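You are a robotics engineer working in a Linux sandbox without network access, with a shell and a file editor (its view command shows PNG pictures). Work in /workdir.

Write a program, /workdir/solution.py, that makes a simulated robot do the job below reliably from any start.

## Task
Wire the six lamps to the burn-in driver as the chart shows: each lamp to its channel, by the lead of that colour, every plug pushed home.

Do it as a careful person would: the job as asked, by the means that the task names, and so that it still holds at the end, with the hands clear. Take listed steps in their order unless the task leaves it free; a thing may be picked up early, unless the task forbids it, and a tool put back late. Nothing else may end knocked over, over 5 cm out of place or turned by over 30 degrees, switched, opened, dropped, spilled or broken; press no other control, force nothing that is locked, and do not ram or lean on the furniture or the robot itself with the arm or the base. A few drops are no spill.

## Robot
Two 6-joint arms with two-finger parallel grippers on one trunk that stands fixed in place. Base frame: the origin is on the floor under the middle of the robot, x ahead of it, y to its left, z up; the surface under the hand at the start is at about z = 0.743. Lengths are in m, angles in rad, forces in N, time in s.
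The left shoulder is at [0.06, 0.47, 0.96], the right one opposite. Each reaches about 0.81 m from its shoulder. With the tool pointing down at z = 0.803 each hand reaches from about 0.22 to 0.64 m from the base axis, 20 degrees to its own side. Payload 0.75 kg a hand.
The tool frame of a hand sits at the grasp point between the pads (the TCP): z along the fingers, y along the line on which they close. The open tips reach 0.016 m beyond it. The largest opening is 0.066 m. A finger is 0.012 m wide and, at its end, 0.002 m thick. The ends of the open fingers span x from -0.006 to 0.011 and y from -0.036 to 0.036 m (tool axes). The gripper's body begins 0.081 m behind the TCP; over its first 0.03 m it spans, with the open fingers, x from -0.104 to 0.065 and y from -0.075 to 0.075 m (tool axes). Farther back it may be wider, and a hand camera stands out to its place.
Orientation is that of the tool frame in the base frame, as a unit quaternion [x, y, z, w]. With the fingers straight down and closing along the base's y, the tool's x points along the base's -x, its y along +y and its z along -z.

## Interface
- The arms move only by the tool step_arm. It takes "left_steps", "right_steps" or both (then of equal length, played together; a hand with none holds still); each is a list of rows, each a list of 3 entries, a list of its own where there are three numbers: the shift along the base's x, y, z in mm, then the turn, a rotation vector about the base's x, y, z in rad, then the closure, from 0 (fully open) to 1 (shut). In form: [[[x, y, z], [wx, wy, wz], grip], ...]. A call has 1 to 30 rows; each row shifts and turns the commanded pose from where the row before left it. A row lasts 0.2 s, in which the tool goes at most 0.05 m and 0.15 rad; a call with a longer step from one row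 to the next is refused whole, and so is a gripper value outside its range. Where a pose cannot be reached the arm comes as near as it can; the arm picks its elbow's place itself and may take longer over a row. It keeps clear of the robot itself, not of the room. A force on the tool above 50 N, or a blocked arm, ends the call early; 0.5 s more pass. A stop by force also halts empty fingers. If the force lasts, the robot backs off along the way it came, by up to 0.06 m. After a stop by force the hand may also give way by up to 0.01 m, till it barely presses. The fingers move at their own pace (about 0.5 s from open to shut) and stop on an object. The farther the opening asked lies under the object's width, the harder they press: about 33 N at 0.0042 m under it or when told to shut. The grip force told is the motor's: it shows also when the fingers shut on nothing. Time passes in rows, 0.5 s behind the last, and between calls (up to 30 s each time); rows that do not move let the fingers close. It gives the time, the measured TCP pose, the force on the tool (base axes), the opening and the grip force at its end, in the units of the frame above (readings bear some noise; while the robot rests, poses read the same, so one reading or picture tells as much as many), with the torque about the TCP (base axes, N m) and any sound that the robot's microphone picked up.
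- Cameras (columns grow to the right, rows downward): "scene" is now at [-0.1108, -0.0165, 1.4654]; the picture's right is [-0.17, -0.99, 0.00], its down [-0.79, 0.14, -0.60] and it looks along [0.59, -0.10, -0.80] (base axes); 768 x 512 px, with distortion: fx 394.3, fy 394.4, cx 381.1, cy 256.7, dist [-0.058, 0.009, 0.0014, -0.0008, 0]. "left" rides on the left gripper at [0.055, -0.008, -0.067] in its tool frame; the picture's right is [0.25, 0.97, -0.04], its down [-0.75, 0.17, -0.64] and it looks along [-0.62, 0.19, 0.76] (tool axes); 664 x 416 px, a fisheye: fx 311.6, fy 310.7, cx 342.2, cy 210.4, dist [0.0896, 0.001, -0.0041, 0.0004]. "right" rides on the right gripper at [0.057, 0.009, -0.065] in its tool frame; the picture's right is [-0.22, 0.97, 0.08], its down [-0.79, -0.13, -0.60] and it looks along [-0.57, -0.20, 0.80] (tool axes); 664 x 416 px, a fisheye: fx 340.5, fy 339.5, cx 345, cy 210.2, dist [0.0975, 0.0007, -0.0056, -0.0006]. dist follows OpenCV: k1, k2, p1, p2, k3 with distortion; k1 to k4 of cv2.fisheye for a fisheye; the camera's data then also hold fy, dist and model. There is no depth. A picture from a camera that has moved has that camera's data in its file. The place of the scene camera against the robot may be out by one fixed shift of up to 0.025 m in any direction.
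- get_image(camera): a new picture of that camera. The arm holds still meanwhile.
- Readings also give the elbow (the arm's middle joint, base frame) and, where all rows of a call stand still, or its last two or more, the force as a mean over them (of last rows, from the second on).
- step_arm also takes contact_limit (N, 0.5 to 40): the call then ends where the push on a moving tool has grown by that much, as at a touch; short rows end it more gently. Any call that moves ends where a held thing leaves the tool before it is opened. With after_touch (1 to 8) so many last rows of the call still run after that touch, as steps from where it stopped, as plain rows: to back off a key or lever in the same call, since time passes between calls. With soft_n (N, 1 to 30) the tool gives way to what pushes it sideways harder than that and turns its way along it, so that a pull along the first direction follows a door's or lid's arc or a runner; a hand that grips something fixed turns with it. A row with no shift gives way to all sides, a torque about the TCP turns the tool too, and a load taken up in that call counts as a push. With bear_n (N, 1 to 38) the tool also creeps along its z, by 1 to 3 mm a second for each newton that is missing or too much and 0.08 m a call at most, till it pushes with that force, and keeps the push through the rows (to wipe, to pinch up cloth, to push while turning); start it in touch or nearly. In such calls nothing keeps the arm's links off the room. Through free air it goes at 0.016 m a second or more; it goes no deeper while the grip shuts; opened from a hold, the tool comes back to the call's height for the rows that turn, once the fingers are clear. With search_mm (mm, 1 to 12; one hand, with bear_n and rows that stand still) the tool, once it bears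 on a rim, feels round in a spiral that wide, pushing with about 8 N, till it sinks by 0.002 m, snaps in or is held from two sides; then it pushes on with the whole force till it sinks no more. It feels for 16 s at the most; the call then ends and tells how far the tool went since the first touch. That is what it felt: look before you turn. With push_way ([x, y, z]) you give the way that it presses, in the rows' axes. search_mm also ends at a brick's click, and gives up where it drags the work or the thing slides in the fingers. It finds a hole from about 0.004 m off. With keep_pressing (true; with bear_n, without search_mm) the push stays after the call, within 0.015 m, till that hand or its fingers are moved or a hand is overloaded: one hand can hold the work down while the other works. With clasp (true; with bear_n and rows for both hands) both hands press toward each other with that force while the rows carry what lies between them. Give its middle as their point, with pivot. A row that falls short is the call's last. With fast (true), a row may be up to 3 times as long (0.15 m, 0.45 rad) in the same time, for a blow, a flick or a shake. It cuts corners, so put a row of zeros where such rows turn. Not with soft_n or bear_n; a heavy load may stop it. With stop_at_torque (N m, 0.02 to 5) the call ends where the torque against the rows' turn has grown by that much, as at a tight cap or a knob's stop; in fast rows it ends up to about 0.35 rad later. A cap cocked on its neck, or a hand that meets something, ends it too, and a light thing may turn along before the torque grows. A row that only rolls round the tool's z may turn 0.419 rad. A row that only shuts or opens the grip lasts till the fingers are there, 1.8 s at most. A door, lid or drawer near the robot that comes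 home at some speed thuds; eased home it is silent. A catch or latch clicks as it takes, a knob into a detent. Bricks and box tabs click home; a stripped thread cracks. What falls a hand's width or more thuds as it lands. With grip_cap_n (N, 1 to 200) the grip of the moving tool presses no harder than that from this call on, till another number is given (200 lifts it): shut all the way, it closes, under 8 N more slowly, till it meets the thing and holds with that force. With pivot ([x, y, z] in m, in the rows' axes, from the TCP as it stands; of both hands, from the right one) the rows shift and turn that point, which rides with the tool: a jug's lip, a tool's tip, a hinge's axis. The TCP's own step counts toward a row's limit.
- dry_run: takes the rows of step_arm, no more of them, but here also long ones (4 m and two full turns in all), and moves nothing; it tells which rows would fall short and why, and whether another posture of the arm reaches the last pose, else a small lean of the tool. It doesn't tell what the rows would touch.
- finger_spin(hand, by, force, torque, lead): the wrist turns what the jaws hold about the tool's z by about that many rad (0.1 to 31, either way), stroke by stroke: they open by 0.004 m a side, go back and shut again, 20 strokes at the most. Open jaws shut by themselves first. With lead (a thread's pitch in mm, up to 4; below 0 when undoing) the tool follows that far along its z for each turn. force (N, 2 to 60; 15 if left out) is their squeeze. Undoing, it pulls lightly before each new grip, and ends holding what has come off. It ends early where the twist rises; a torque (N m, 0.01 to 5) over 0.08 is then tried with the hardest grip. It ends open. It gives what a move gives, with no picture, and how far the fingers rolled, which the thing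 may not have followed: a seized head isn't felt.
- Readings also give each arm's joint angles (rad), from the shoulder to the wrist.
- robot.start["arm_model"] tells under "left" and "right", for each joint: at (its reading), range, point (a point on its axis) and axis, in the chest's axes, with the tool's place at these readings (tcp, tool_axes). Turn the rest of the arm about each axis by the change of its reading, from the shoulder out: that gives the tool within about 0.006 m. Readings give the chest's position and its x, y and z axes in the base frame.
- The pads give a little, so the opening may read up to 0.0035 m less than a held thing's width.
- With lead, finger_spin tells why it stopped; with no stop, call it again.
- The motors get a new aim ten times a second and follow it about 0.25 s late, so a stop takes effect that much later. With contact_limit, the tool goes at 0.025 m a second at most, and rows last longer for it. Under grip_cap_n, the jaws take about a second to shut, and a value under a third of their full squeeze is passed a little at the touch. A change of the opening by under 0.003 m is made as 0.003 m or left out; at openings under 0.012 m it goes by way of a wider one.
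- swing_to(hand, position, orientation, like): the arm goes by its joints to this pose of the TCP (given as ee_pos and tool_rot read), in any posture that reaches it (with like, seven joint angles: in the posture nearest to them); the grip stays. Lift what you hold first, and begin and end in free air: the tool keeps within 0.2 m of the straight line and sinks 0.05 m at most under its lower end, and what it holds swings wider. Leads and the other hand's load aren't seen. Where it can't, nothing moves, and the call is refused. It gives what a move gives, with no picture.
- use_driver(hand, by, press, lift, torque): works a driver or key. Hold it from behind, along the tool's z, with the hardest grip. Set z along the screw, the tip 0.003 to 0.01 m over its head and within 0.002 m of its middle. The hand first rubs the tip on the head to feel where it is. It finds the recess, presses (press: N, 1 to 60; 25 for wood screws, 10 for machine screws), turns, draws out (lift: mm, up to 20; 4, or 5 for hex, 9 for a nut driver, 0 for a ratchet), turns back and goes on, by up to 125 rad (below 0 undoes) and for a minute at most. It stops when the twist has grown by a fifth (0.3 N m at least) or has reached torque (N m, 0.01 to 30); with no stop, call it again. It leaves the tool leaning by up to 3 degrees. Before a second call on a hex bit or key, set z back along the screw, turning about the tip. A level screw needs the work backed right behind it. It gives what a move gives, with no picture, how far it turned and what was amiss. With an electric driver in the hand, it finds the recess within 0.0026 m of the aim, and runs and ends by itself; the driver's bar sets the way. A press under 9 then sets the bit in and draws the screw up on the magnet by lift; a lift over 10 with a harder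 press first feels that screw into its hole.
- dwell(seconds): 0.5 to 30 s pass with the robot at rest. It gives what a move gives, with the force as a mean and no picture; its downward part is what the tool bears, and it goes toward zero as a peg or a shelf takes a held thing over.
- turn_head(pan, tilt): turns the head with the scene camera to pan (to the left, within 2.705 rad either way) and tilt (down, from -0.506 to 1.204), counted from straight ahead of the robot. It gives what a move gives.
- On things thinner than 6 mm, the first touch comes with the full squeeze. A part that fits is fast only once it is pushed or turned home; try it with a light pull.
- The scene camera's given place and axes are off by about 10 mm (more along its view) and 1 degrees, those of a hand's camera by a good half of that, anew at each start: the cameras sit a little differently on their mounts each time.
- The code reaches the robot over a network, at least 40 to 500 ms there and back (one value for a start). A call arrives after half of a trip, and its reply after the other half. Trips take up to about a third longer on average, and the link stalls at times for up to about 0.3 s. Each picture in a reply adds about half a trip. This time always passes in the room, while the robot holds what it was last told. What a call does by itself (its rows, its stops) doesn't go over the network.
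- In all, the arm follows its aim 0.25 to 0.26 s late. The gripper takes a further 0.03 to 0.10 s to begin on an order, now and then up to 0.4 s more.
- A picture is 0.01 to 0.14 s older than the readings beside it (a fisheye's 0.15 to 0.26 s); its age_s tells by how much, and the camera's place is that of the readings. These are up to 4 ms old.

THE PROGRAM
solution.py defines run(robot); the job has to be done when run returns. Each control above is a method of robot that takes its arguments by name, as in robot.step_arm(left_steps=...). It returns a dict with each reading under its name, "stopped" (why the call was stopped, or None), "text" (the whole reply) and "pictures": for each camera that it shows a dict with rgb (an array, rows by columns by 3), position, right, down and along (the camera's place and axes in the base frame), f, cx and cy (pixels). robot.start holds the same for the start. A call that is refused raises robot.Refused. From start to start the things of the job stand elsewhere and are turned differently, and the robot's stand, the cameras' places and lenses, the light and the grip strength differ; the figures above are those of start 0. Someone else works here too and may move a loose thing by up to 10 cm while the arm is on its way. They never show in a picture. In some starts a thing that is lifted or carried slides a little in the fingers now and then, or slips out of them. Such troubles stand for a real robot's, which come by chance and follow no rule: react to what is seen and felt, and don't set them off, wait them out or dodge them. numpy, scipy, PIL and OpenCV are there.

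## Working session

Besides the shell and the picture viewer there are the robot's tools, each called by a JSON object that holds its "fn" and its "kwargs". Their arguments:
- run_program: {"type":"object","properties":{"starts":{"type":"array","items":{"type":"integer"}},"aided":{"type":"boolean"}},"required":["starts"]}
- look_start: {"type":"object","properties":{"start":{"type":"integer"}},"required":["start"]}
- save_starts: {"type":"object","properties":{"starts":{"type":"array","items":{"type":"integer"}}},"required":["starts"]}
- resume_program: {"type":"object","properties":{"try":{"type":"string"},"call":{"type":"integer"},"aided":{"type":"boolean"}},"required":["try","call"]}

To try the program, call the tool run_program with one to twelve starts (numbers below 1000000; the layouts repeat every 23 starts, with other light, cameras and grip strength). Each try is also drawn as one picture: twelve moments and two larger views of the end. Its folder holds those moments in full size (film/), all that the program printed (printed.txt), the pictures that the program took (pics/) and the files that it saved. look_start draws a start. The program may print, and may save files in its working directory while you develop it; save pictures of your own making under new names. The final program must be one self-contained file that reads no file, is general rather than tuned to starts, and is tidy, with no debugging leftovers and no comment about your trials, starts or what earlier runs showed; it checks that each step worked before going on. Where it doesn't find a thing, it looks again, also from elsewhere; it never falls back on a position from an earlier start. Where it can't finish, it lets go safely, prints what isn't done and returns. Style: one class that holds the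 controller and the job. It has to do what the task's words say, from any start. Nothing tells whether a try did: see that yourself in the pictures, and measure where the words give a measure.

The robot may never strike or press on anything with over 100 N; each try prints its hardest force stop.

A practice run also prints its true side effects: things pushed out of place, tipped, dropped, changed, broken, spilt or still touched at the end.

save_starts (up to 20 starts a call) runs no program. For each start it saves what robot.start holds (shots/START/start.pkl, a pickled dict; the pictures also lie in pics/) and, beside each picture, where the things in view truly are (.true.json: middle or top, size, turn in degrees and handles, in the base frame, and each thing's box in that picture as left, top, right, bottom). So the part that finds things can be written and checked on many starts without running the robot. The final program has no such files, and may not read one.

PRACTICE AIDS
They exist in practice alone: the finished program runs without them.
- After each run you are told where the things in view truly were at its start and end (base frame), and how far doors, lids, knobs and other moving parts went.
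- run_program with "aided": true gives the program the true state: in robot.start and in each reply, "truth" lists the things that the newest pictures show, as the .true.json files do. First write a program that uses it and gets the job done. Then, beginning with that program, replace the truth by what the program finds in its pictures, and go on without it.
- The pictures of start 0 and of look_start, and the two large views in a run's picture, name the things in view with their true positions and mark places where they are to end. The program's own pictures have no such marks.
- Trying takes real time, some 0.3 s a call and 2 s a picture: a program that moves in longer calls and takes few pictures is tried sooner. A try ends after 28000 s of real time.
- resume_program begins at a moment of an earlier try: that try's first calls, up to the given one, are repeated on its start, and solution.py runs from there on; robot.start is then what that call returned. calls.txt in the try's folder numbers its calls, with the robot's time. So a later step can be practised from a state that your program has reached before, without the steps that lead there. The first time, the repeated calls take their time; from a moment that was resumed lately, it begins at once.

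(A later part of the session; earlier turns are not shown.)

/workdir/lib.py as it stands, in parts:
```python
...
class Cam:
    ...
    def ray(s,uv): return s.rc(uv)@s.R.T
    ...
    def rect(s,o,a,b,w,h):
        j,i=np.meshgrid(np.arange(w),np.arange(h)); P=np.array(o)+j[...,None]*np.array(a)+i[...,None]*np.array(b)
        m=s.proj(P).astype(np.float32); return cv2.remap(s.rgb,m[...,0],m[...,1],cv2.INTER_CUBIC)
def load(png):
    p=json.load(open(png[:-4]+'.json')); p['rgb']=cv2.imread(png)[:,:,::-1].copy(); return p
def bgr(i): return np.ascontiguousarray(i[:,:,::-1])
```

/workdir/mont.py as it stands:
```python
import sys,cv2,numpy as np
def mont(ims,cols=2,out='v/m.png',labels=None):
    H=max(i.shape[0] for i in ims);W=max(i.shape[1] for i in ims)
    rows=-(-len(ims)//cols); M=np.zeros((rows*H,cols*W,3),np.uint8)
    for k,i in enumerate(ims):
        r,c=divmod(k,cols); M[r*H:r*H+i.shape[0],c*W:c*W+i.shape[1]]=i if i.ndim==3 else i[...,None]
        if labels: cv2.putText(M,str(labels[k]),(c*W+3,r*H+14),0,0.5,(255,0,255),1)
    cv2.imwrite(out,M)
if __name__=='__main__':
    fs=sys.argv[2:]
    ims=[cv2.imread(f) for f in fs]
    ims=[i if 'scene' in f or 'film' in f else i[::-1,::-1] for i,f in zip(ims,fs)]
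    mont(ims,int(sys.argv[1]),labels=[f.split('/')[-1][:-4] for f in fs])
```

View /workdir/v/m.png

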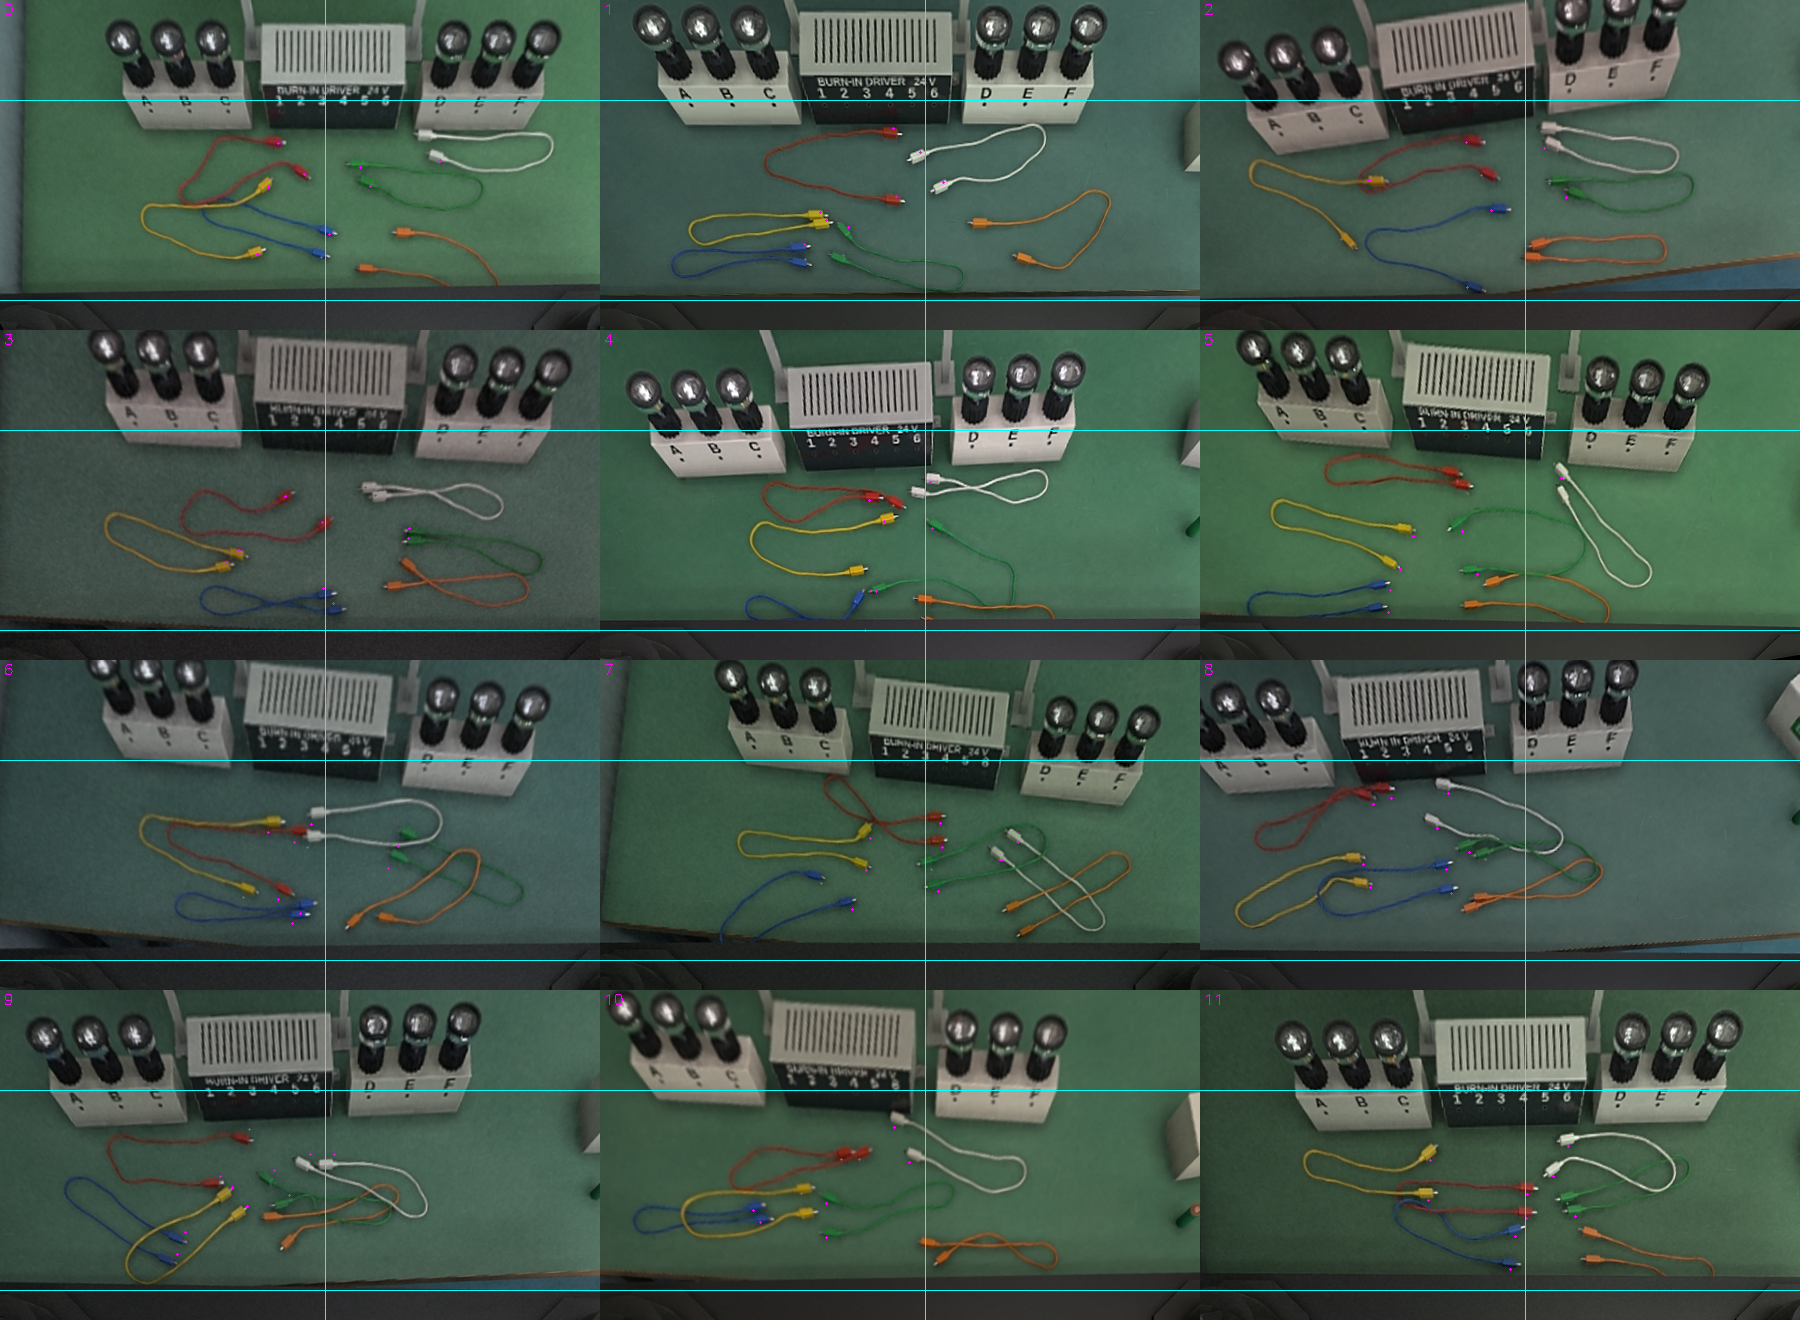

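```bash
cd /workdir; cat > base0.py <<'EOF'
import numpy as np, pickle, os, sys, time
from scipy.spatial.transform import Rotation as Rot
np.set_printoptions(precision=4,suppress=True,linewidth=170)
def tool(yaw, tilt, roll=0.0):
    R0=np.array([[-1,0,0],[0,1,0],[0,0,-1.]])
    return Rot.from_euler('z',yaw).as_matrix()@Rot.from_euler('x',roll).as_matrix()@Rot.from_euler('y',-tilt).as_matrix()@R0
class J:
    def __init__(s,robot):
        s.r=robot; s.s=robot.start; s.log=[]; s.cmd={h:s.pose(h) for h in ('left','right')}; s.g={h:(1 if s.s[h+'_grasp_force']>3 else 1-s.s[h+'_opening']/0.066) for h in s.cmd}
        s.f=open('out.txt','w'); s.log.append(('start',dict(s.cmd),robot.start))
    def pr(s,*a): print(*a,file=s.f,flush=True)
    def pose(s,h):
        return np.array(s.s[h+'_ee_pos']),Rot.from_quat(s.s[h+'_tool_rot']).as_matrix()
    def go(s,h,p,R=None,g=None,n=1,still=0,tag='go',**k):
        p0,R0=s.cmd[h]; R=R0 if R is None else R; p=np.array(p,float); d=p-p0; w=Rot.from_matrix(R@R0.T).as_rotvec()
        if g is not None: s.g[h]=g
        g=float(np.clip(s.g[h],0,1))
        n=int(max(n,np.ceil(np.linalg.norm(d)/0.03),np.ceil(np.linalg.norm(w)/0.12)))
        rows=[[(d/n*1000).tolist(),(w/n).tolist(),g]]*n+[[[0,0,0],[0,0,0],g]]*still
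        s.s=s.r.step_arm(**{h+'_steps':rows},**k); s.cmd[h]=(p,R)
        p1,R1=s.pose(h); s.log.append((tag,dict(s.cmd),s.s))
        extra=[l for l in s.s['text'].split('\n') if not l.startswith(('left_','right_','chest','head','clock','left joints','right joints'))]
        s.pr(tag,h,p1,'err',((p1-p)*1000).round(1),np.degrees(Rot.from_matrix(R1@R.T).as_rotvec()).round(1),'F',s.s[h+'_contact_force'],'op',s.s[h+'_opening'],s.s[h+'_grasp_force'],s.s['clock'],*extra)
    def by(s,h,d,**k): s.go(h,s.cmd[h][0]+np.array(d)/1000,**k)
    def pic(s,c):
        r=s.r.get_image(camera=c); s.log.append(('pic',c,r,s.s)); return r
    def end(s): pickle.dump(s.log,open('log.pkl','wb'))
EOF
cat > e.py <<'EOF'
def run(robot):
    j=J(robot)
    j.go('left',[0.27,0.45,1.0],tool(0,0))
    j.go('right',[0.27,-0.45,1.0],tool(0,0))
    j.pic('scene')
    for h,sg in (('left',1),('right',-1)):
        for y,x,z,ro in [(0.30,0.40,0.92,0),(0.32,0.47,0.84,0),(0.24,0.49,0.80,0),(0.16,0.46,0.83,0),(0.08,0.49,0.80,0.1),(0.0,0.49,0.80,0.35),(0.02,0.42,0.84,0.0),(0.1,0.36,0.90,0)]:
            j.go(h,[x,sg*y,z],tool(0,0.42,-sg*ro),still=1); j.pic(h)
        if h=='left':
            j.go(h,[0.48,0.08,0.81],tool(0,0.42,-0.1),still=1); j.pic(h)
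            j.pr(robot.dry_run(left_steps=[[[0,0,0],[0,0,0],0]])['text'])
            j.pr(robot.dry_run(left_steps=[[[300,0,0],[0,0,0],0]])['text'])
            for ax in (1,2,0):
                for k,s in enumerate([1]*6+[-1]*12+[1]*6):
                    d=np.zeros(3); d[ax]=2.5*s; j.by(h,d,tag='step')
                    if k%2: j.pic(h)
            for g in (0.3,0.5,0.7,0.8,0.9,1):
                j.by(h,[0,0,0],g=g); j.pic(h)
        j.go(h,[0.36,0.2*sg,0.95],tool(0,0.2),g=0)
        j.go(h,[0.27,0.45*sg,1.0],tool(0,0))
    j.end()
EOF
cat base0.py e.py > solution.py
```

```text
(no output)
```

{"fn": "run_program", "kwargs": {"starts": [0,23]}}

```text
start 0: the program ran to its end; ended at 114 s after 163 calls; force stops 0; side effects: none; picture: runs/005_start0/film.png
truly, at the start (base frame, m): red lead middle [0.458, 0.192, 0.747]; red plug middle [0.452, 0.041, 0.75], turned 112.0 degrees; red plug middle [0.514, 0.093, 0.75], turned -128.0 degrees; blue lead middle [0.354, 0.136, 0.746]; blue plug middle [0.286, 0.007, 0.75], turned 61.0 degrees; blue plug middle [0.332, -0.008, 0.75], turned 74.0 degrees; yellow lead middle [0.351, 0.259, 0.747]; yellow plug middle [0.291, 0.136, 0.75], turned -109.0 degrees; yellow plug middle [0.426, 0.114, 0.75], turned -48.0 degrees; green lead middle [0.421, -0.219, 0.746]; green plug middle [0.428, -0.091, 0.75], turned -135.0 degrees; green plug middle [0.466, -0.071, 0.75], turned 82.0 degrees; white lead middle [0.492, -0.36, 0.746]; white plug middle [0.479, -0.231, 0.75], turned -33.0 degrees; white plug middle [0.522, -0.209, 0.75], turned 120.0 degrees; orange lead middle [0.251, -0.256, 0.746]
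truly, at the end (base frame, m): red lead middle [0.458, 0.192, 0.747]; red plug middle [0.452, 0.041, 0.75], turned 112.0 degrees; red plug middle [0.514, 0.093, 0.75], turned -128.0 degrees; blue lead middle [0.354, 0.136, 0.746]; blue plug middle [0.286, 0.007, 0.75], turned 61.0 degrees; blue plug middle [0.332, -0.008, 0.75], turned 74.0 degrees; yellow lead middle [0.351, 0.259, 0.747]; yellow plug middle [0.291, 0.136, 0.75], turned -109.0 degrees; yellow plug middle [0.426, 0.114, 0.75], turned -48.0 degrees; green lead middle [0.421, -0.219, 0.746]; green plug middle [0.428, -0.091, 0.75], turned -135.0 degrees; green plug middle [0.466, -0.071, 0.75], turned 82.0 degrees; white lead middle [0.492, -0.36, 0.746]; white plug middle [0.479, -0.231, 0.75], turned -33.0 degrees; white plug middle [0.522, -0.209, 0.75], turned 120.0 degrees; orange lead middle [0.251, -0.256, 0.746]

start 23: the program ran to its end; ended at 131 s after 163 calls; force stops 0; side effects: none; picture: runs/005_start23/film.png
truly, at the start (base frame, m): red lead middle [0.458, 0.192, 0.747]; red plug middle [0.452, 0.042, 0.75], turned 123.0 degrees; red plug middle [0.514, 0.092, 0.75], turned -128.0 degrees; blue lead middle [0.354, 0.136, 0.746]; blue plug middle [0.286, 0.007, 0.75], turned 61.0 degrees; blue plug middle [0.332, -0.008, 0.75], turned 74.0 degrees; yellow lead middle [0.351, 0.259, 0.747]; yellow plug middle [0.291, 0.136, 0.75], turned -113.0 degrees; yellow plug middle [0.424, 0.113, 0.75], turned -51.0 degrees; green lead middle [0.421, -0.219, 0.746]; green plug middle [0.428, -0.09, 0.75], turned -135.0 degrees; green plug middle [0.466, -0.071, 0.75], turned 82.0 degrees; white lead middle [0.492, -0.36, 0.746]; white plug middle [0.479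, -0.231, 0.75], turned -31.0 degrees; white plug middle [0.522, -0.209, 0.75], turned 120.0 degrees; orange lead middle [0.25, -0.256, 0.746]
truly, at the end (base frame, m): red lead middle [0.458, 0.192, 0.747]; red plug middle [0.452, 0.042, 0.75], turned 123.0 degrees; red plug middle [0.514, 0.092, 0.75], turned -128.0 degrees; blue lead middle [0.354, 0.136, 0.746]; blue plug middle [0.286, 0.007, 0.75], turned 61.0 degrees; blue plug middle [0.332, -0.008, 0.75], turned 74.0 degrees; yellow lead middle [0.351, 0.259, 0.747]; yellow plug middle [0.291, 0.136, 0.75], turned -113.0 degrees; yellow plug middle [0.424, 0.113, 0.75], turned -51.0 degrees; green lead middle [0.421, -0.219, 0.746]; green plug middle [0.428, -0.09, 0.75], turned -135.0 degrees; green plug middle [0.466, -0.071, 0.75], turned 82.0 degrees; white lead middle [0.492, -0.36, 0.746]; white plug middle [0.479, -0.231, 0.75], turned -31.0 degrees; white plug middle [0.522, -0.209, 0.75], turned 120.0 degrees; orange lead middle [0.25, -0.256, 0.746]
```

```bash
cd /workdir; sed -n 11,42p runs/005_start0/out.txt | cut -c1-260; grep -v step runs/005_start0/out.txt | sed -n 14,21p
```

```text
go left [0.4734 0.0839 0.8095] err [-6.6  3.9 -0.5] [ 0.1  0.2 -0.2] F [-13.3, 13.4, 3.7] op 0.0659 0.1 22.3
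every row is in reach
left hand would fall short: row 1 (row 1: joint 2 at its end (1 is at the shoulder); short by 0.159 m and 0.0 rad; no clear posture reaches the last pose from here)
step left [0.4752 0.0842 0.8097] err [-4.8  1.7 -0.3] [-0.   0.1 -0.1] F [2.9, -3.9, 3.2] op 0.0659 0.0 23.4
step left [0.4753 0.0865 0.8079] err [-4.7  1.5 -2.1] [-0.   0.2 -0.1] F [5.7, -8.7, 1.9] op 0.0659 0.0 24.2
step left [0.4745 0.0894 0.8046] err [-5.5  1.9 -5.4] [ 0.2  0.5 -0. ] F [7.2, -9.7, 0.2] op 0.0659 0.0 25.1
step left [0.474  0.0925 0.8016] err [-6.   2.5 -8.4] [ 0.5  0.6 -0.1] F [9.0, -11.8, -1.6] op 0.0659 0.0 25.9
step left [0.4741 0.0962 0.7984] err [ -5.9   3.7 -11.6] [ 0.7  0.8 -0.4] F [10.5, -13.6, -3.4] op 0.0659 0.0 26.8
step left [0.4734 0.0993 0.7952] err [ -6.6   4.3 -14.8] [ 1.   1.1 -0.5] F [12.4, -15.3, -5.5] op 0.0659 0.1 27.6
step left [0.4733 0.0994 0.7951] err [ -6.7   6.9 -14.9] [ 1.   1.1 -0.5] F [3.1, -3.8, -5.6] op 0.0659 0.1 28.5
step left [0.4742 0.0983 0.7967] err [ -5.8   8.3 -13.3] [ 0.9  1.  -0.4] F [-5.9, 8.3, -4.0] op 0.0659 0.1 29.3
step left [0.4743 0.0962 0.7988] err [ -5.7   8.7 -11.2] [ 0.8  0.8 -0.4] F [-7.6, 8.1, -2.6] op 0.0659 0.0 30.2
step left [0.4749 0.0925 0.8026] err [-5.1  7.5 -7.4] [ 0.6  0.6 -0.5] F [-8.9, 11.1, -1.4] op 0.0659 0.0 31.0
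step left [0.4758 0.0899 0.8053] err [-4.2  7.4 -4.7] [ 0.3  0.4 -0.5] F [-10.7, 13.3, 0.4] op 0.0659 0.0 32.0
step left [0.4766 0.0867 0.8087] err [-3.4  6.7 -1.3] [ 0.1  0.1 -0.6] F [-11.6, 13.8, 1.2] op 0.0659 0.0 32.8
step left [0.4767 0.0834 0.8097] err [-3.3  5.9 -0.3] [-0.   0.  -0.5] F [-12.8, 14.8, 2.6] op 0.0659 0.0 33.7
step left [0.4772 0.0813 0.8096] err [-2.8  6.3 -0.4] [-0.   0.  -0.5] F [-13.8, 16.8, 2.6] op 0.0659 0.1 34.5
step left [0.4766 0.0789 0.81  ] err [-3.4  6.4  0. ] [-0.   0.  -0.5] F [-12.2, 16.1, 2.7] op 0.0659 0.0 35.4
step left [0.4771 0.0759 0.8098] err [-2.9  5.9 -0.2] [-0.  -0.1 -0.5] F [-12.8, 16.7, 2.5] op 0.0659 0.0 36.2
step left [0.4768 0.0735 0.8094] err [-3.2  6.  -0.6] [ 0.1  0.  -0.5] F [-13.3, 16.0, 2.7] op 0.0659 0.1 37.2
step left [0.4772 0.0711 0.8102] err [-2.8  6.1  0.2] [-0.   0.  -0.4] F [-13.0, 15.4, 2.7] op 0.0659 0.2 38.0
step left [0.4774 0.0708 0.8102] err [-2.6  3.3  0.2] [-0.   0.  -0.5] F [4.6, -5.8, 2.9] op 0.0659 0.1 38.9
step left [0.4764 0.0717 0.808 ] err [-3.6  1.7 -2. ] [ 0.1  0.1 -0.5] F [6.1, -8.0, 2.0] op 0.0659 0.1 39.7
step left [0.4755 0.0752 0.8041] err [-4.5  2.7 -5.9] [ 0.2  0.5 -0.5] F [7.1, -10.0, 0.2] op 0.0659 0.0 40.6
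step left [0.4745 0.0778 0.8012] err [-5.5  2.8 -8.8] [ 0.4  0.6 -0.5] F [9.0, -12.3, -1.2] op 0.0659 0.1 41.4
step left [0.4739 0.0808 0.798 ] err [ -6.1   3.3 -12. ] [ 0.6  1.  -0.3] F [11.0, -13.2, -2.2] op 0.0659 0.0 42.4
step left [0.4732 0.0849 0.7943] err [ -6.8   4.9 -15.7] [ 1.   1.2 -0.3] F [13.0, -15.4, -5.8] op 0.0659 0.0 43.1
step left [0.4732 0.0853 0.794 ] err [ -6.8   5.3 -18.5] [ 1.   1.2 -0.4] F [12.0, -15.9, -7.8] op 0.0659 0.2 44.0
step left [0.4733 0.0856 0.7952] err [ -6.7   5.6 -19.8] [ 1.1  1.3 -0.5] F [7.8, -9.1, -8.9] op 0.0659 0.0 44.9
step left [0.4729 0.0859 0.7977] err [ -7.1   5.9 -19.8] [ 1.1  1.2 -0.6] F [7.3, -8.7, -8.3] op 0.0659 0.1 45.8
step left [0.4732 0.0859 0.8004] err [ -6.8   5.9 -19.6] [ 1.1  1.2 -0.6] F [8.0, -9.4, -8.5] op 0.0659 0.0 46.5
step left [0.473  0.086  0.8023] err [ -7.    6.  -20.2] [ 1.3  1.3 -0.5] F [8.4, -8.6, -8.3] op 0.0659 0.1 47.5
go left [0.4739 0.0847 0.8043] err [-6.1  4.7 -5.7] [ 0.3  0.5 -0.5] F [-1.8, 1.8, 0.8] op 0.046 0.0 85.7
go left [0.474  0.0847 0.8044] err [-6.   4.7 -5.6] [ 0.3  0.4 -0.6] F [-2.1, 1.9, 0.9] op 0.0331 0.0 86.6
go left [0.4735 0.0848 0.8042] err [-6.5  4.8 -5.8] [ 0.3  0.7 -0.6] F [-11.2, 11.3, -0.3] op 0.0199 0.1 87.7
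go left [0.4735 0.0848 0.8042] err [-6.5  4.8 -5.8] [ 0.3  0.7 -0.6] F [-6.6, 6.8, 1.9] op 0.0129 0.0 88.8
go left [0.4735 0.0849 0.8042] err [-6.5  4.9 -5.8] [ 0.3  0.7 -0.6] F [-8.1, 7.4, 1.4] op 0.0061 0.0 90.0
go left [0.4736 0.0849 0.8042] err [-6.4  4.9 -5.8] [ 0.3  0.7 -0.6] F [-7.9, 6.3, 1.2] op 0.0 25.7 90.9
go left [0.3605 0.1994 0.9446] err [ 0.5 -0.6 -5.4] [ 0.   0.1 -0.5] F [9.8, -12.1, -1.3] op 0.0657 0.0 93.2
go left [0.2722 0.4493 1.0049] err [ 2.2 -0.7  4.9] [-0.6  0.  -0.3] F [12.2, -1.9, 2.2] op 0.0657 0.1 95.8
```

```bash
cd /workdir; cat >> lib.py <<'EOF'
class Kin:
    def __init__(s,start,h):
        m=start['arm_model'][h]; s.ix=[0,1,3,4,5,6]; c=np.array(start['chest position'])
        s.q0=np.array(m['at'])[s.ix]; s.pt=np.array(m['point'])[s.ix]+c; s.ax=np.array(m['axis'])[s.ix]; s.ax/=np.linalg.norm(s.ax,axis=1)[:,None]
        s.tcp=np.array(m['tcp'])+c; s.R0=Rot.from_matrix(np.array(m['tool_axes']).T).as_matrix(); s.rng=np.array(m['range'])[s.ix]
        Rr=Rot.from_quat(start[h+'_tool_rot']).as_matrix()
        if np.abs(Rr-s.R0.T).sum()<np.abs(Rr-s.R0).sum(): s.R0=s.R0.T; s.T=True
        else: s.T=False
    def fk(s,q):
        R=np.eye(3); t=np.zeros(3); A=[];P=[]
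        Rs=Rot.from_rotvec(s.ax*(q-s.q0)[:,None]).as_matrix()
        for i in range(6):
            A.append(R@s.ax[i]); P.append(R@s.pt[i]+t)
            t=t+R@(s.pt[i]-Rs[i]@s.pt[i]); R=R@Rs[i]
        p=R@s.tcp+t; A=np.array(A); P=np.array(P)
        return p,R@s.R0,np.vstack([np.cross(A,p-P).T,A.T])
    def ik(s,p,R,q):
        q=np.array(q,float)
        for _ in range(30):
            a,B,Jm=s.fk(q); e=np.r_[p-a,Rot.from_matrix(R@B.T).as_rotvec()]
            if np.abs(e).max()<1e-6: break
            q+=np.linalg.solve(Jm.T@Jm+1e-6*np.eye(6),Jm.T@e)
        return q
EOF
python3 - <<'EOF'
from lib import *
for st in (0,23):
  L=pickle.load(open(f'runs/005_start{st}/log.pkl','rb'))
  K=Kin(L[0][2],'left'); print(K.T)
  q0=None;n=0
  for e in L:
    if e[0]=='step':
        s=e[2]; qm=np.array(s['left_joint angles'])[K.ix]
        q=K.ik(np.array(s['left_ee_pos']),Rot.from_quat(s['left_tool_rot']).as_matrix(),qm)
        qc=K.ik(*e[1]['left'],qm)
        if q0 is None: q0=q; print(q,qm)
        tau=K.fk(q)[2].T@np.r_[s['left_contact_force'],s['left_wrist_torque']]
        n+=1
        if (st==0 and (n<20 or n%3==0)) or n%5==0: print(n,((q-q0)*1000).round(0).astype(int),((qc-q)*1000).round(1),tau.round(2))
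EOF
```

```text
False
[ 0.8328  0.7121  1.4081 -0.3783  0.6994  1.1042] [ 0.833  0.71   1.41  -0.379  0.698  1.105]
1 [0 0 0 0 0 0] [ -4.   12.6 -24.9   3.4   9.4  -8.5] [ 0.41 -2.17 -2.31 -0.24 -0.71 -0.04]
2 [-4 -1  9  1 -7 -2] [ -3.6   8.2 -22.7   1.5  10.7  -7.3] [ 1.28 -2.27 -3.75 -0.14 -1.68  0.02]
3 [ -7   0  19   1 -13  -3] [ -4.1   2.  -22.1   1.2  10.1  -8.1] [ 1.06 -1.57 -3.78 -0.01 -1.85  0.12]
4 [-10  -1  30  -3 -20  -3] [ -4.4  -3.2 -22.9   3.9  11.6  -9.2] [ 1.28 -1.08 -4.24 -0.07 -2.3   0.09]
5 [-16  -1  42   0 -30 -15] [ -1.5  -8.4 -24.3  -0.1  15.6   1.1] [ 1.57 -0.52 -4.56 -0.13 -2.68  0.  ]
6 [-19   0  51  -2 -33 -16] [ -2.1 -14.9 -22.8   1.1  13.4   1.5] [ 1.57  0.13 -4.89 -0.1  -3.07  0.05]
7 [-19   0  51  -2 -34 -16] [  1.3  -9.4 -33.9   2.2  19.7   2.5] [ 0.42  2.31  0.04  0.13 -0.62 -0.  ]
8 [-19   0  46  -1 -31 -15] [  4.5  -4.  -38.8   2.2  22.5   3.2] [-1.08  3.52  4.46  0.18  1.77 -0.06]
9 [-16  -1  39   0 -26 -15] [  5.1   2.1 -42.8   2.1  23.5   4. ] [-0.32  2.87  4.33  0.27  1.78 -0.09]
10 [-12  -1  27   1 -19 -16] [  4.3   8.3 -41.5   1.5  22.1   6.8] [-1.03  2.67  5.01  0.16  2.36 -0.12]
11 [ -9  -1  18   1 -14 -14] [  5.3  13.8 -42.9   2.1  23.6   5.5] [-1.27  2.08  5.39  0.17  2.81 -0.1 ]
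12 [ -6  -2   7   2  -9 -16] [  5.5  19.8 -42.7   1.8  23.9   8.6] [-1.11  1.73  5.41  0.17  2.94 -0.11]
13 [ -2   3  -5   2  -3 -11] [  4.4  20.9 -41.7   3.   23.9   4.9] [-1.01  1.1   5.39  0.15  3.08 -0.12]
14 [  0   9 -16   3   3 -11] [  5.6  20.7 -41.9   2.5  24.6   6.2] [-1.43  1.43  6.1   0.16  3.51 -0.11]
15 [  5  12 -24   4   9  -9] [  4.8  23.1 -45.    3.1  25.    4.9] [-1.74  1.13  5.51  0.06  3.26 -0.09]
16 [  8  20 -38   2  14  -6] [  4.2  21.2 -42.7   5.7  25.4   2.6] [-1.7   1.4   5.86  0.07  3.45 -0.14]
17 [ 12  27 -51   4  24  -6] [  3.9  20.3 -41.8   4.5  22.6   3.5] [-1.18  1.22  5.66  0.17  3.33 -0.12]
18 [ 14  31 -62   7  29  -5] [  4.9  22.  -42.2   2.5  23.2   3.9] [-1.06  1.14  5.45  0.17  3.25 -0.11]
19 [ 14  32 -64   8  30  -8] [  1.8  15.1 -28.6   0.8  16.3   5.9] [ 0.44 -2.35 -2.97 -0.24 -1.09  0.  ]
20 [ 14  33 -58   6  26  -6] [ -1.8   8.1 -22.8   1.5  13.6   2.2] [ 0.8  -2.26 -3.58 -0.27 -1.57 -0.04]
21 [ 10  33 -44  10  17  -9] [ -0.6   2.9 -25.5  -2.7  16.7   4.7] [ 1.18 -1.64 -3.78 -0.06 -1.93  0.06]
24 [  1  33 -11   5   1  -6] [ -1.4 -14.6 -25.2  -1.1  14.2  -0.9] [ 1.12  0.28 -4.78 -0.03 -3.09  0.14]
25 [ 0 32 -9  5 -1 -9] [ -0.8 -18.7 -28.2   1.2  21.3  -1.8] [ 1.93  1.06 -4.45  0.01 -3.41  0.02]
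27 [  0  24  -7   8   6 -16] [ -0.7 -19.1 -32.2   3.4  24.4  -0.1] [ 0.93  2.46 -1.65  0.02 -2.1  -0.04]
30 [ -1  12  -9  18  23 -26] [  0.6 -20.4 -34.2   0.   23.7   1.2] [ 0.49  3.11 -0.14  0.12 -1.25 -0.01]
33 [  0  13  -9  15  17 -25] [ -0.4  -7.9 -29.6  -3.9  13.2   8.6] [ 0.12  1.42 -0.23  0.08 -0.3   0.03]
35 [  0  13 -10   8   4 -18] [ -0.6   0.9 -27.2  -1.7  16.3   7.8] [ 0.9  -1.88 -4.6  -0.2  -2.33  0.05]
36 [  0  13 -10   6   2 -15] [ -0.6   5.  -25.8  -2.3  13.5   7.2] [ 0.84 -1.51 -3.85 -0.13 -1.94  0.06]
39 [  0  13  -8  -2 -13  -4] [ -0.4  18.7 -25.4  -1.   13.7   6.2] [ 1.   -3.31 -3.26 -0.07 -1.04  0.06]
40 [ -1  15  -5  -4 -22  -1] [ -0.1  21.9 -27.3  -1.2  17.2   6.3] [ 0.7  -3.34 -3.03 -0.1  -0.9   0.08]
42 [ -1  25  -7  -5 -29   2] [ -0.1  20.8 -24.4  -4.8  14.6   9.4] [ 0.16 -3.22 -2.73 -0.17 -0.67  0.09]
45 [  0  24  -5  -5 -23   3] [ -0.4   7.4 -28.3   1.8  22.9  -1. ] [ 0.15 -0.04 -0.47 -0.07 -0.54 -0.03]
48 [-1 24 -3  1 -9 -5] [ -0.1  -5.4 -33.    3.1  24.5  -1.9] [ 0.55  2.93  1.21  0.2  -0.33 -0.06]
50 [ -6  24 -16  12  -1 -25] [ -1.5   4.6 -39.6  -0.3  23.2   3.8] [ 0.22  2.99  4.9   0.5   2.13 -0.02]
51 [ -9  25 -26  15   4 -30] [ -2.3   9.2 -40.8   0.1  22.    1.3] [-0.09  2.89  5.5   0.47  2.6  -0.04]
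54 [-21  29 -56  25  14 -52] [ -1.   21.3 -41.9   0.2  22.7   1.9] [-0.55  1.48  6.03  0.38  3.42 -0.04]
55 [-21  29 -56  25  14 -52] [  2.6  15.5 -31.3  -3.1  19.3   8.7] [ 0.32 -1.52 -0.44  0.07  0.05  0.04]
57 [-16  29 -39  18  10 -35] [  4.6   4.7 -27.1  -2.7  15.6   6.2] [-0.07 -1.72 -4.   -0.34 -1.96  0.06]
60 [ -5  28 -10   5  -1 -12] [  4.3 -10.2 -25.9  -1.   16.    5. ] [ 0.49 -0.4  -4.88 -0.29 -2.88  0.04]
63 [ 6 24 16 -3 -7  6] [  4.4 -21.3 -22.5  -4.   12.9   8.6] [ 0.74  0.57 -5.13 -0.24 -3.32  0.06]
65 [ 14  15  33  -9 -12  20] [  4.1 -21.4 -20.6  -4.9  11.3   9.4] [ 0.61  0.55 -4.96 -0.28 -3.16  0.05]
66 [ 17   9  45 -13 -17  27] [  5.2 -20.5 -23.1  -4.7  13.1   9.8] [ 0.43 -0.03 -5.58 -0.43 -3.36  0.01]
69 [ 12   7  36  -9 -18  14] [ -1.6  -4.  -42.2   2.   23.8   0.4] [-0.14  3.74  4.29  0.4   1.5  -0.04]
70 [  8   8  26  -4 -14   5] [ -1.5  -0.3 -41.8   1.4  22.6   1.7] [-0.25  3.67  4.69  0.4   1.81 -0.02]
72 [ 0  8  3  2 -5 -7] [ -1.    9.9 -38.9   1.9  20.7  -0.2] [-0.18  2.69  5.36  0.46  2.51 -0.03]
False
[ 0.8368  0.7161  1.4039 -0.3882  0.6985  1.1068] [ 0.836  0.716  1.403 -0.389  0.7    1.107]
5 [-17   0  38   2 -24  -5] [ -5.4 -13.7 -14.7   7.9  10.1 -11.1] [ 1.54 -0.6  -4.67 -0.01 -2.72  0.1 ]
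10 [-13   1  24   2 -13  -9] [  1.4   2.2 -32.3  10.1  16.5  -2.9] [-1.12  2.3   4.78  0.21  2.34 -0.06]
15 [  5  16 -33   1  18   0] [ -0.2  14.7 -30.9  15.4  15.9  -6. ] [-1.49  1.3   5.78  0.14  3.39 -0.1 ]
20 [ 14  35 -66   8  34   0] [-6.   2.3 -9.   9.6  6.1 -5.1] [ 1.23 -2.15 -3.27 -0.14 -1.43 -0.04]
25 [  0  35 -17   6   8  -3] [ -5.2 -25.4 -13.7  10.4  12.  -10. ] [ 1.16  1.82 -2.46  0.11 -2.47  0.05]
30 [  0  15 -16  11  29 -14] [ -5.2 -26.9 -21.2  15.9  17.3 -13.4] [ 0.67  2.83 -1.17  0.03 -1.92 -0.03]
35 [  0  14 -17   7  14  -7] [ -5.3  -4.4 -14.5   8.7   6.6  -5.4] [-0.02 -1.05 -2.52 -0.21 -1.1   0.03]
40 [ -1  18 -11  -5 -14   8] [ -4.2  13.8 -15.8   9.1   8.9  -5.2] [ 0.32 -3.23 -2.37 -0.14 -0.43  0.06]
45 [ -1  29 -12  -6 -14   8] [ -4.2  -1.9 -15.8  12.6  13.8  -8.2] [ 0.93 -0.84 -1.98 -0.07 -1.39 -0.04]
50 [ -7  28 -21   7   5 -11] [ -5.5  -4.  -29.4  13.8  17.3 -12.6] [-0.34  3.22  5.12  0.41  2.27 -0.04]
55 [-23  33 -63  23  19 -43] [ -0.3   6.9 -18.5   8.1  14.   -2.3] [-0.74 -1.49 -0.48 -0.17  0.12  0.01]
60 [ -7  33 -11   4   4  -5] [  1.8 -19.5 -19.1   9.4  11.6  -4.2] [ 0.84 -0.32 -4.97 -0.28 -3.03  0.02]
65 [ 13  17  27 -14  -4  32] [  0.4 -28.   -8.9  10.1   3.4  -4.9] [ 0.58 -0.06 -5.48 -0.34 -3.33  0.05]
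70 [ 7 10 21 -7 -6 15] [ -4.8  -6.4 -31.3  14.   14.8 -10.5] [ 0.05  3.59  4.52  0.47  1.67 -0.03]
```

```bash
cd /workdir; f=($(ls runs/005_start23/pics/*left.png)); r=($(ls runs/005_start23/pics/*right.png)); python3 mont.py 3 ${f[1]} ${f[3]} ${f[5]} ${f[7]} ${f[8]} ${f[-3]} ${r[4]} ${r[6]} ${r[8]}
```

```text
(no output)
```

View /workdir/v/m.png

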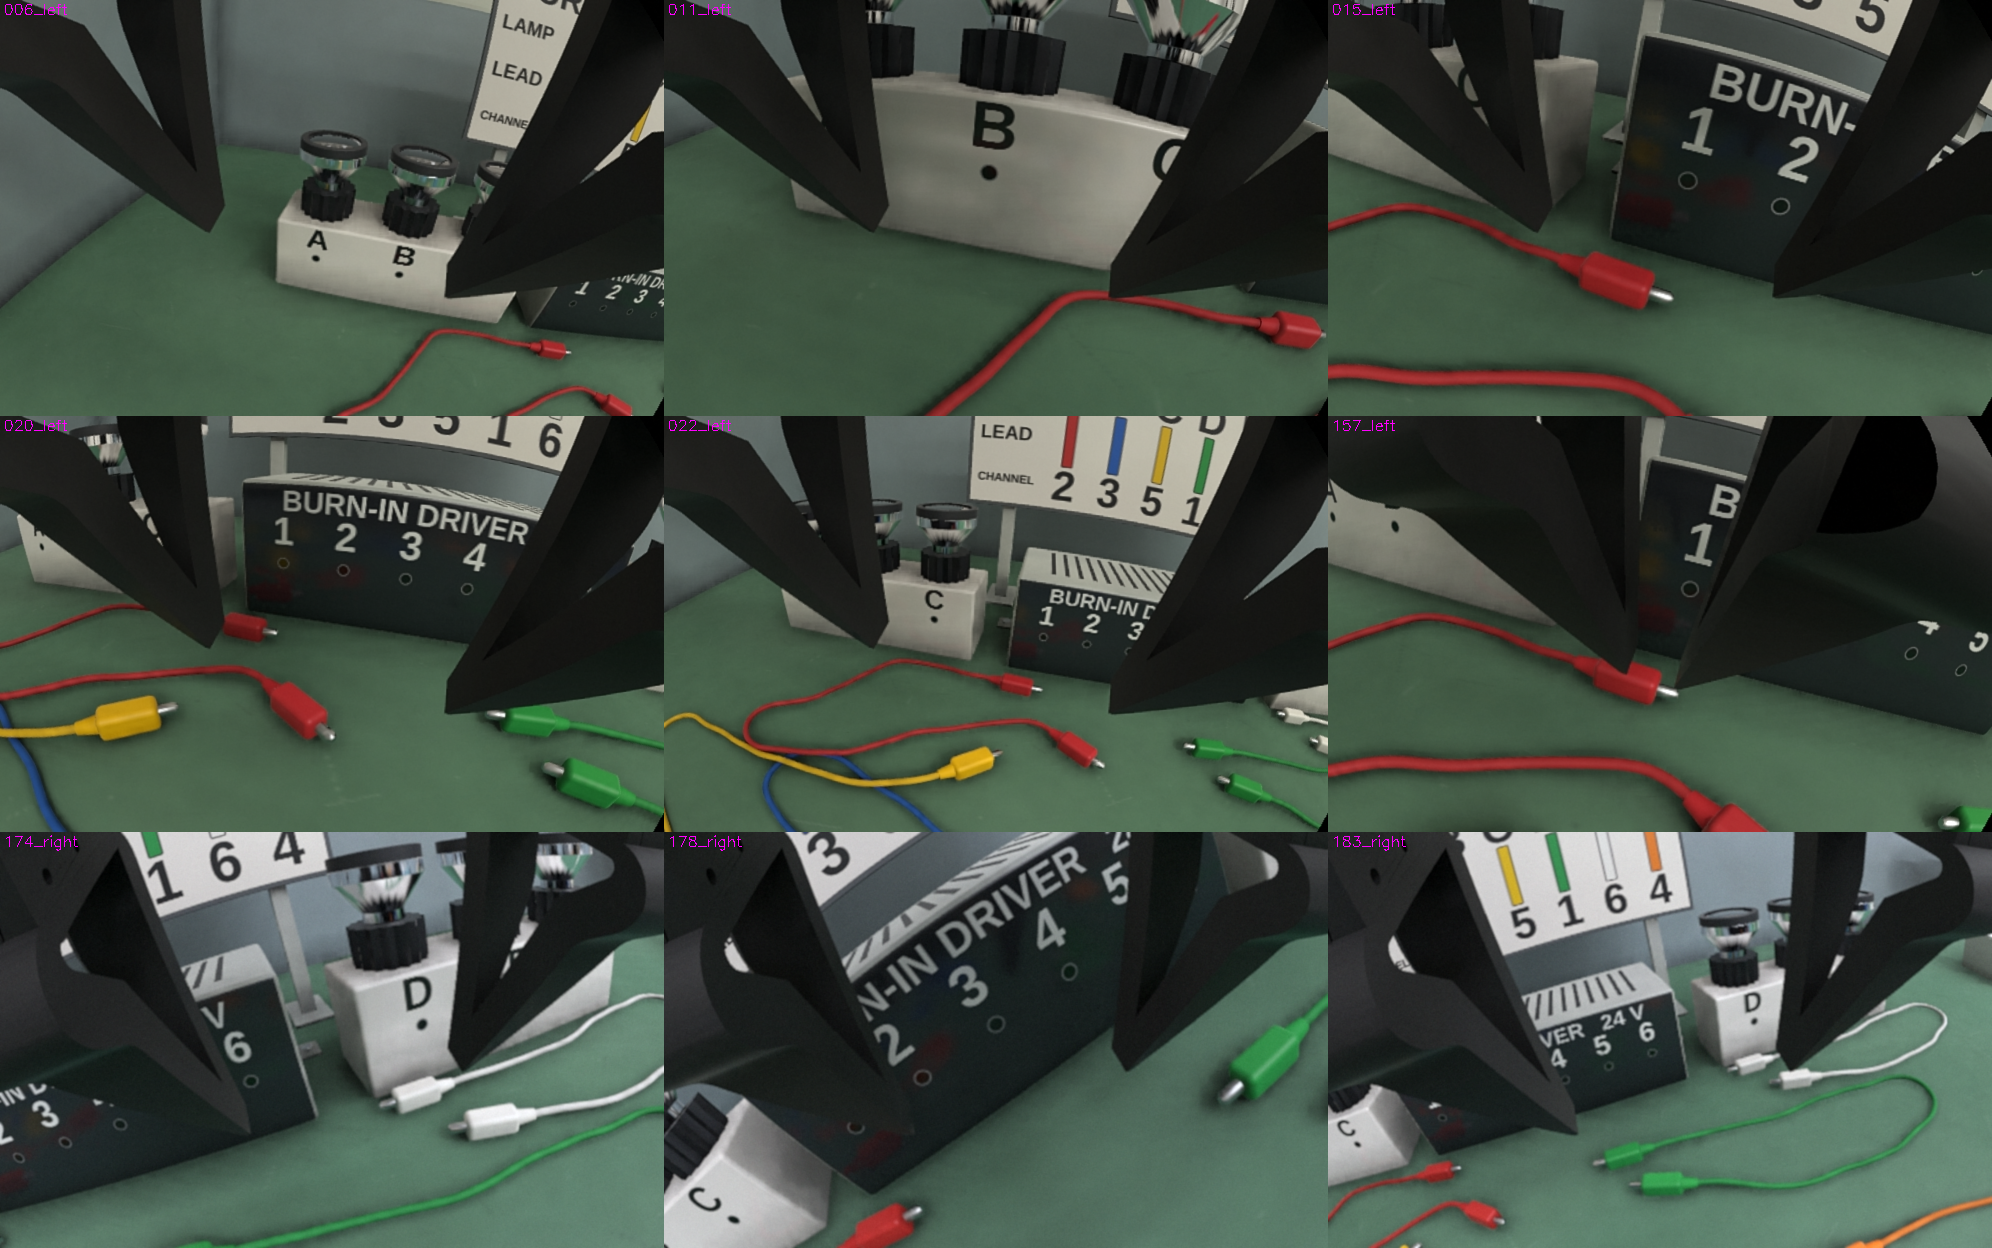

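```bash
cd /workdir; fc-list 2>/dev/null | head -3; python3 - <<'EOF'
from lib import *
from scipy.optimize import least_squares
obs={'006_left':{'A':(316,258),'B':(399,274),'1':(573,304),'2':(605,311),'3':(631,315),'4':(651,319)},
'020_left':{'1':(283,147),'2':(343,154),'3':(405,163),'4':(467,173),'A':(42,131)},
'022_left':{'C':(270,203),'1':(379,221),'2':(423,228),'3':(465,235)},
'011_left':{'B':(325,172)},'015_left':{'1':(360,181),'2':(452,206)},
'157_left':{'A':(5,102),'B':(67,111),'1':(362,173),'4':(583,237),'5':(632,254)},
'183_right':{'1':(114,286),'4':(235,248),'5':(281,235),'6':(325,221),'D':(426,190),'C':(58,312)},
'178_right':{'1':(192,295),'2':(258,246),'3':(332,192),'4':(405,140),'C':(70,388)},
'174_right':{'2':(19,325),'3':(65,310),'4':(120,292),'6':(250,249),'D':(422,192)}}
C={k:Cam(load(f'runs/005_start23/pics/{k}.png')) for k in obs}
for side in ('left','right'):
  for n in 'ABC123456D':
    A=np.zeros((3,3));b=np.zeros(3);m=0
    for k in obs:
        if n in obs[k] and side in k:
            d=C[k].ray(np.array([663,415])-obs[k][n]); M=np.eye(3)-np.outer(d,d); A+=M;b+=M@C[k].p;m+=1
    if m>1: print(side,n,m,np.linalg.solve(A,b))
ims=[]
for k in ('020_left','022_left','183_right','003_scene'):
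    c=Cam(load(f'runs/005_start23/pics/{k}.png'))
    ims.append(bgr(c.rect([0.55,0.42,0.88],[0,-0.0005,0],[0,0,-0.0005],1700,320)))
mont(ims,1)
EOF
```

```text
left A 3 [0.5244 0.3231 0.7805]
left B 3 [0.5301 0.2495 0.7889]
left 1 5 [0.5368 0.0748 0.7888]
left 2 4 [0.5362 0.0347 0.7914]
left 3 3 [ 0.5397 -0.0054  0.7916]
left 4 3 [ 0.5474 -0.0496  0.7917]
right C 2 [0.4867 0.0881 0.8063]
right 1 2 [0.533  0.0612 0.7868]
right 2 2 [0.546  0.0296 0.7784]
right 3 2 [ 0.5484 -0.0084  0.7794]
right 4 3 [ 0.5521 -0.0462  0.7806]
right 6 2 [ 0.5562 -0.1268  0.7812]
right D 2 [ 0.6753 -0.2878  0.7228]Traceback (most recent call last):
  File "<stdin>", line 21, in <module>
  File "/workdir/lib.py", line 35, in load
    p=json.load(open(png[:-4]+'.json')); p['rgb']=cv2.imread(png)[:,:,::-1].copy(); return p
                ~~~~^^^^^^^^^^^^^^^^^^
FileNotFoundError: [Errno 2] No such file or directory: 'runs/005_start23/pics/003_scene.json'
```

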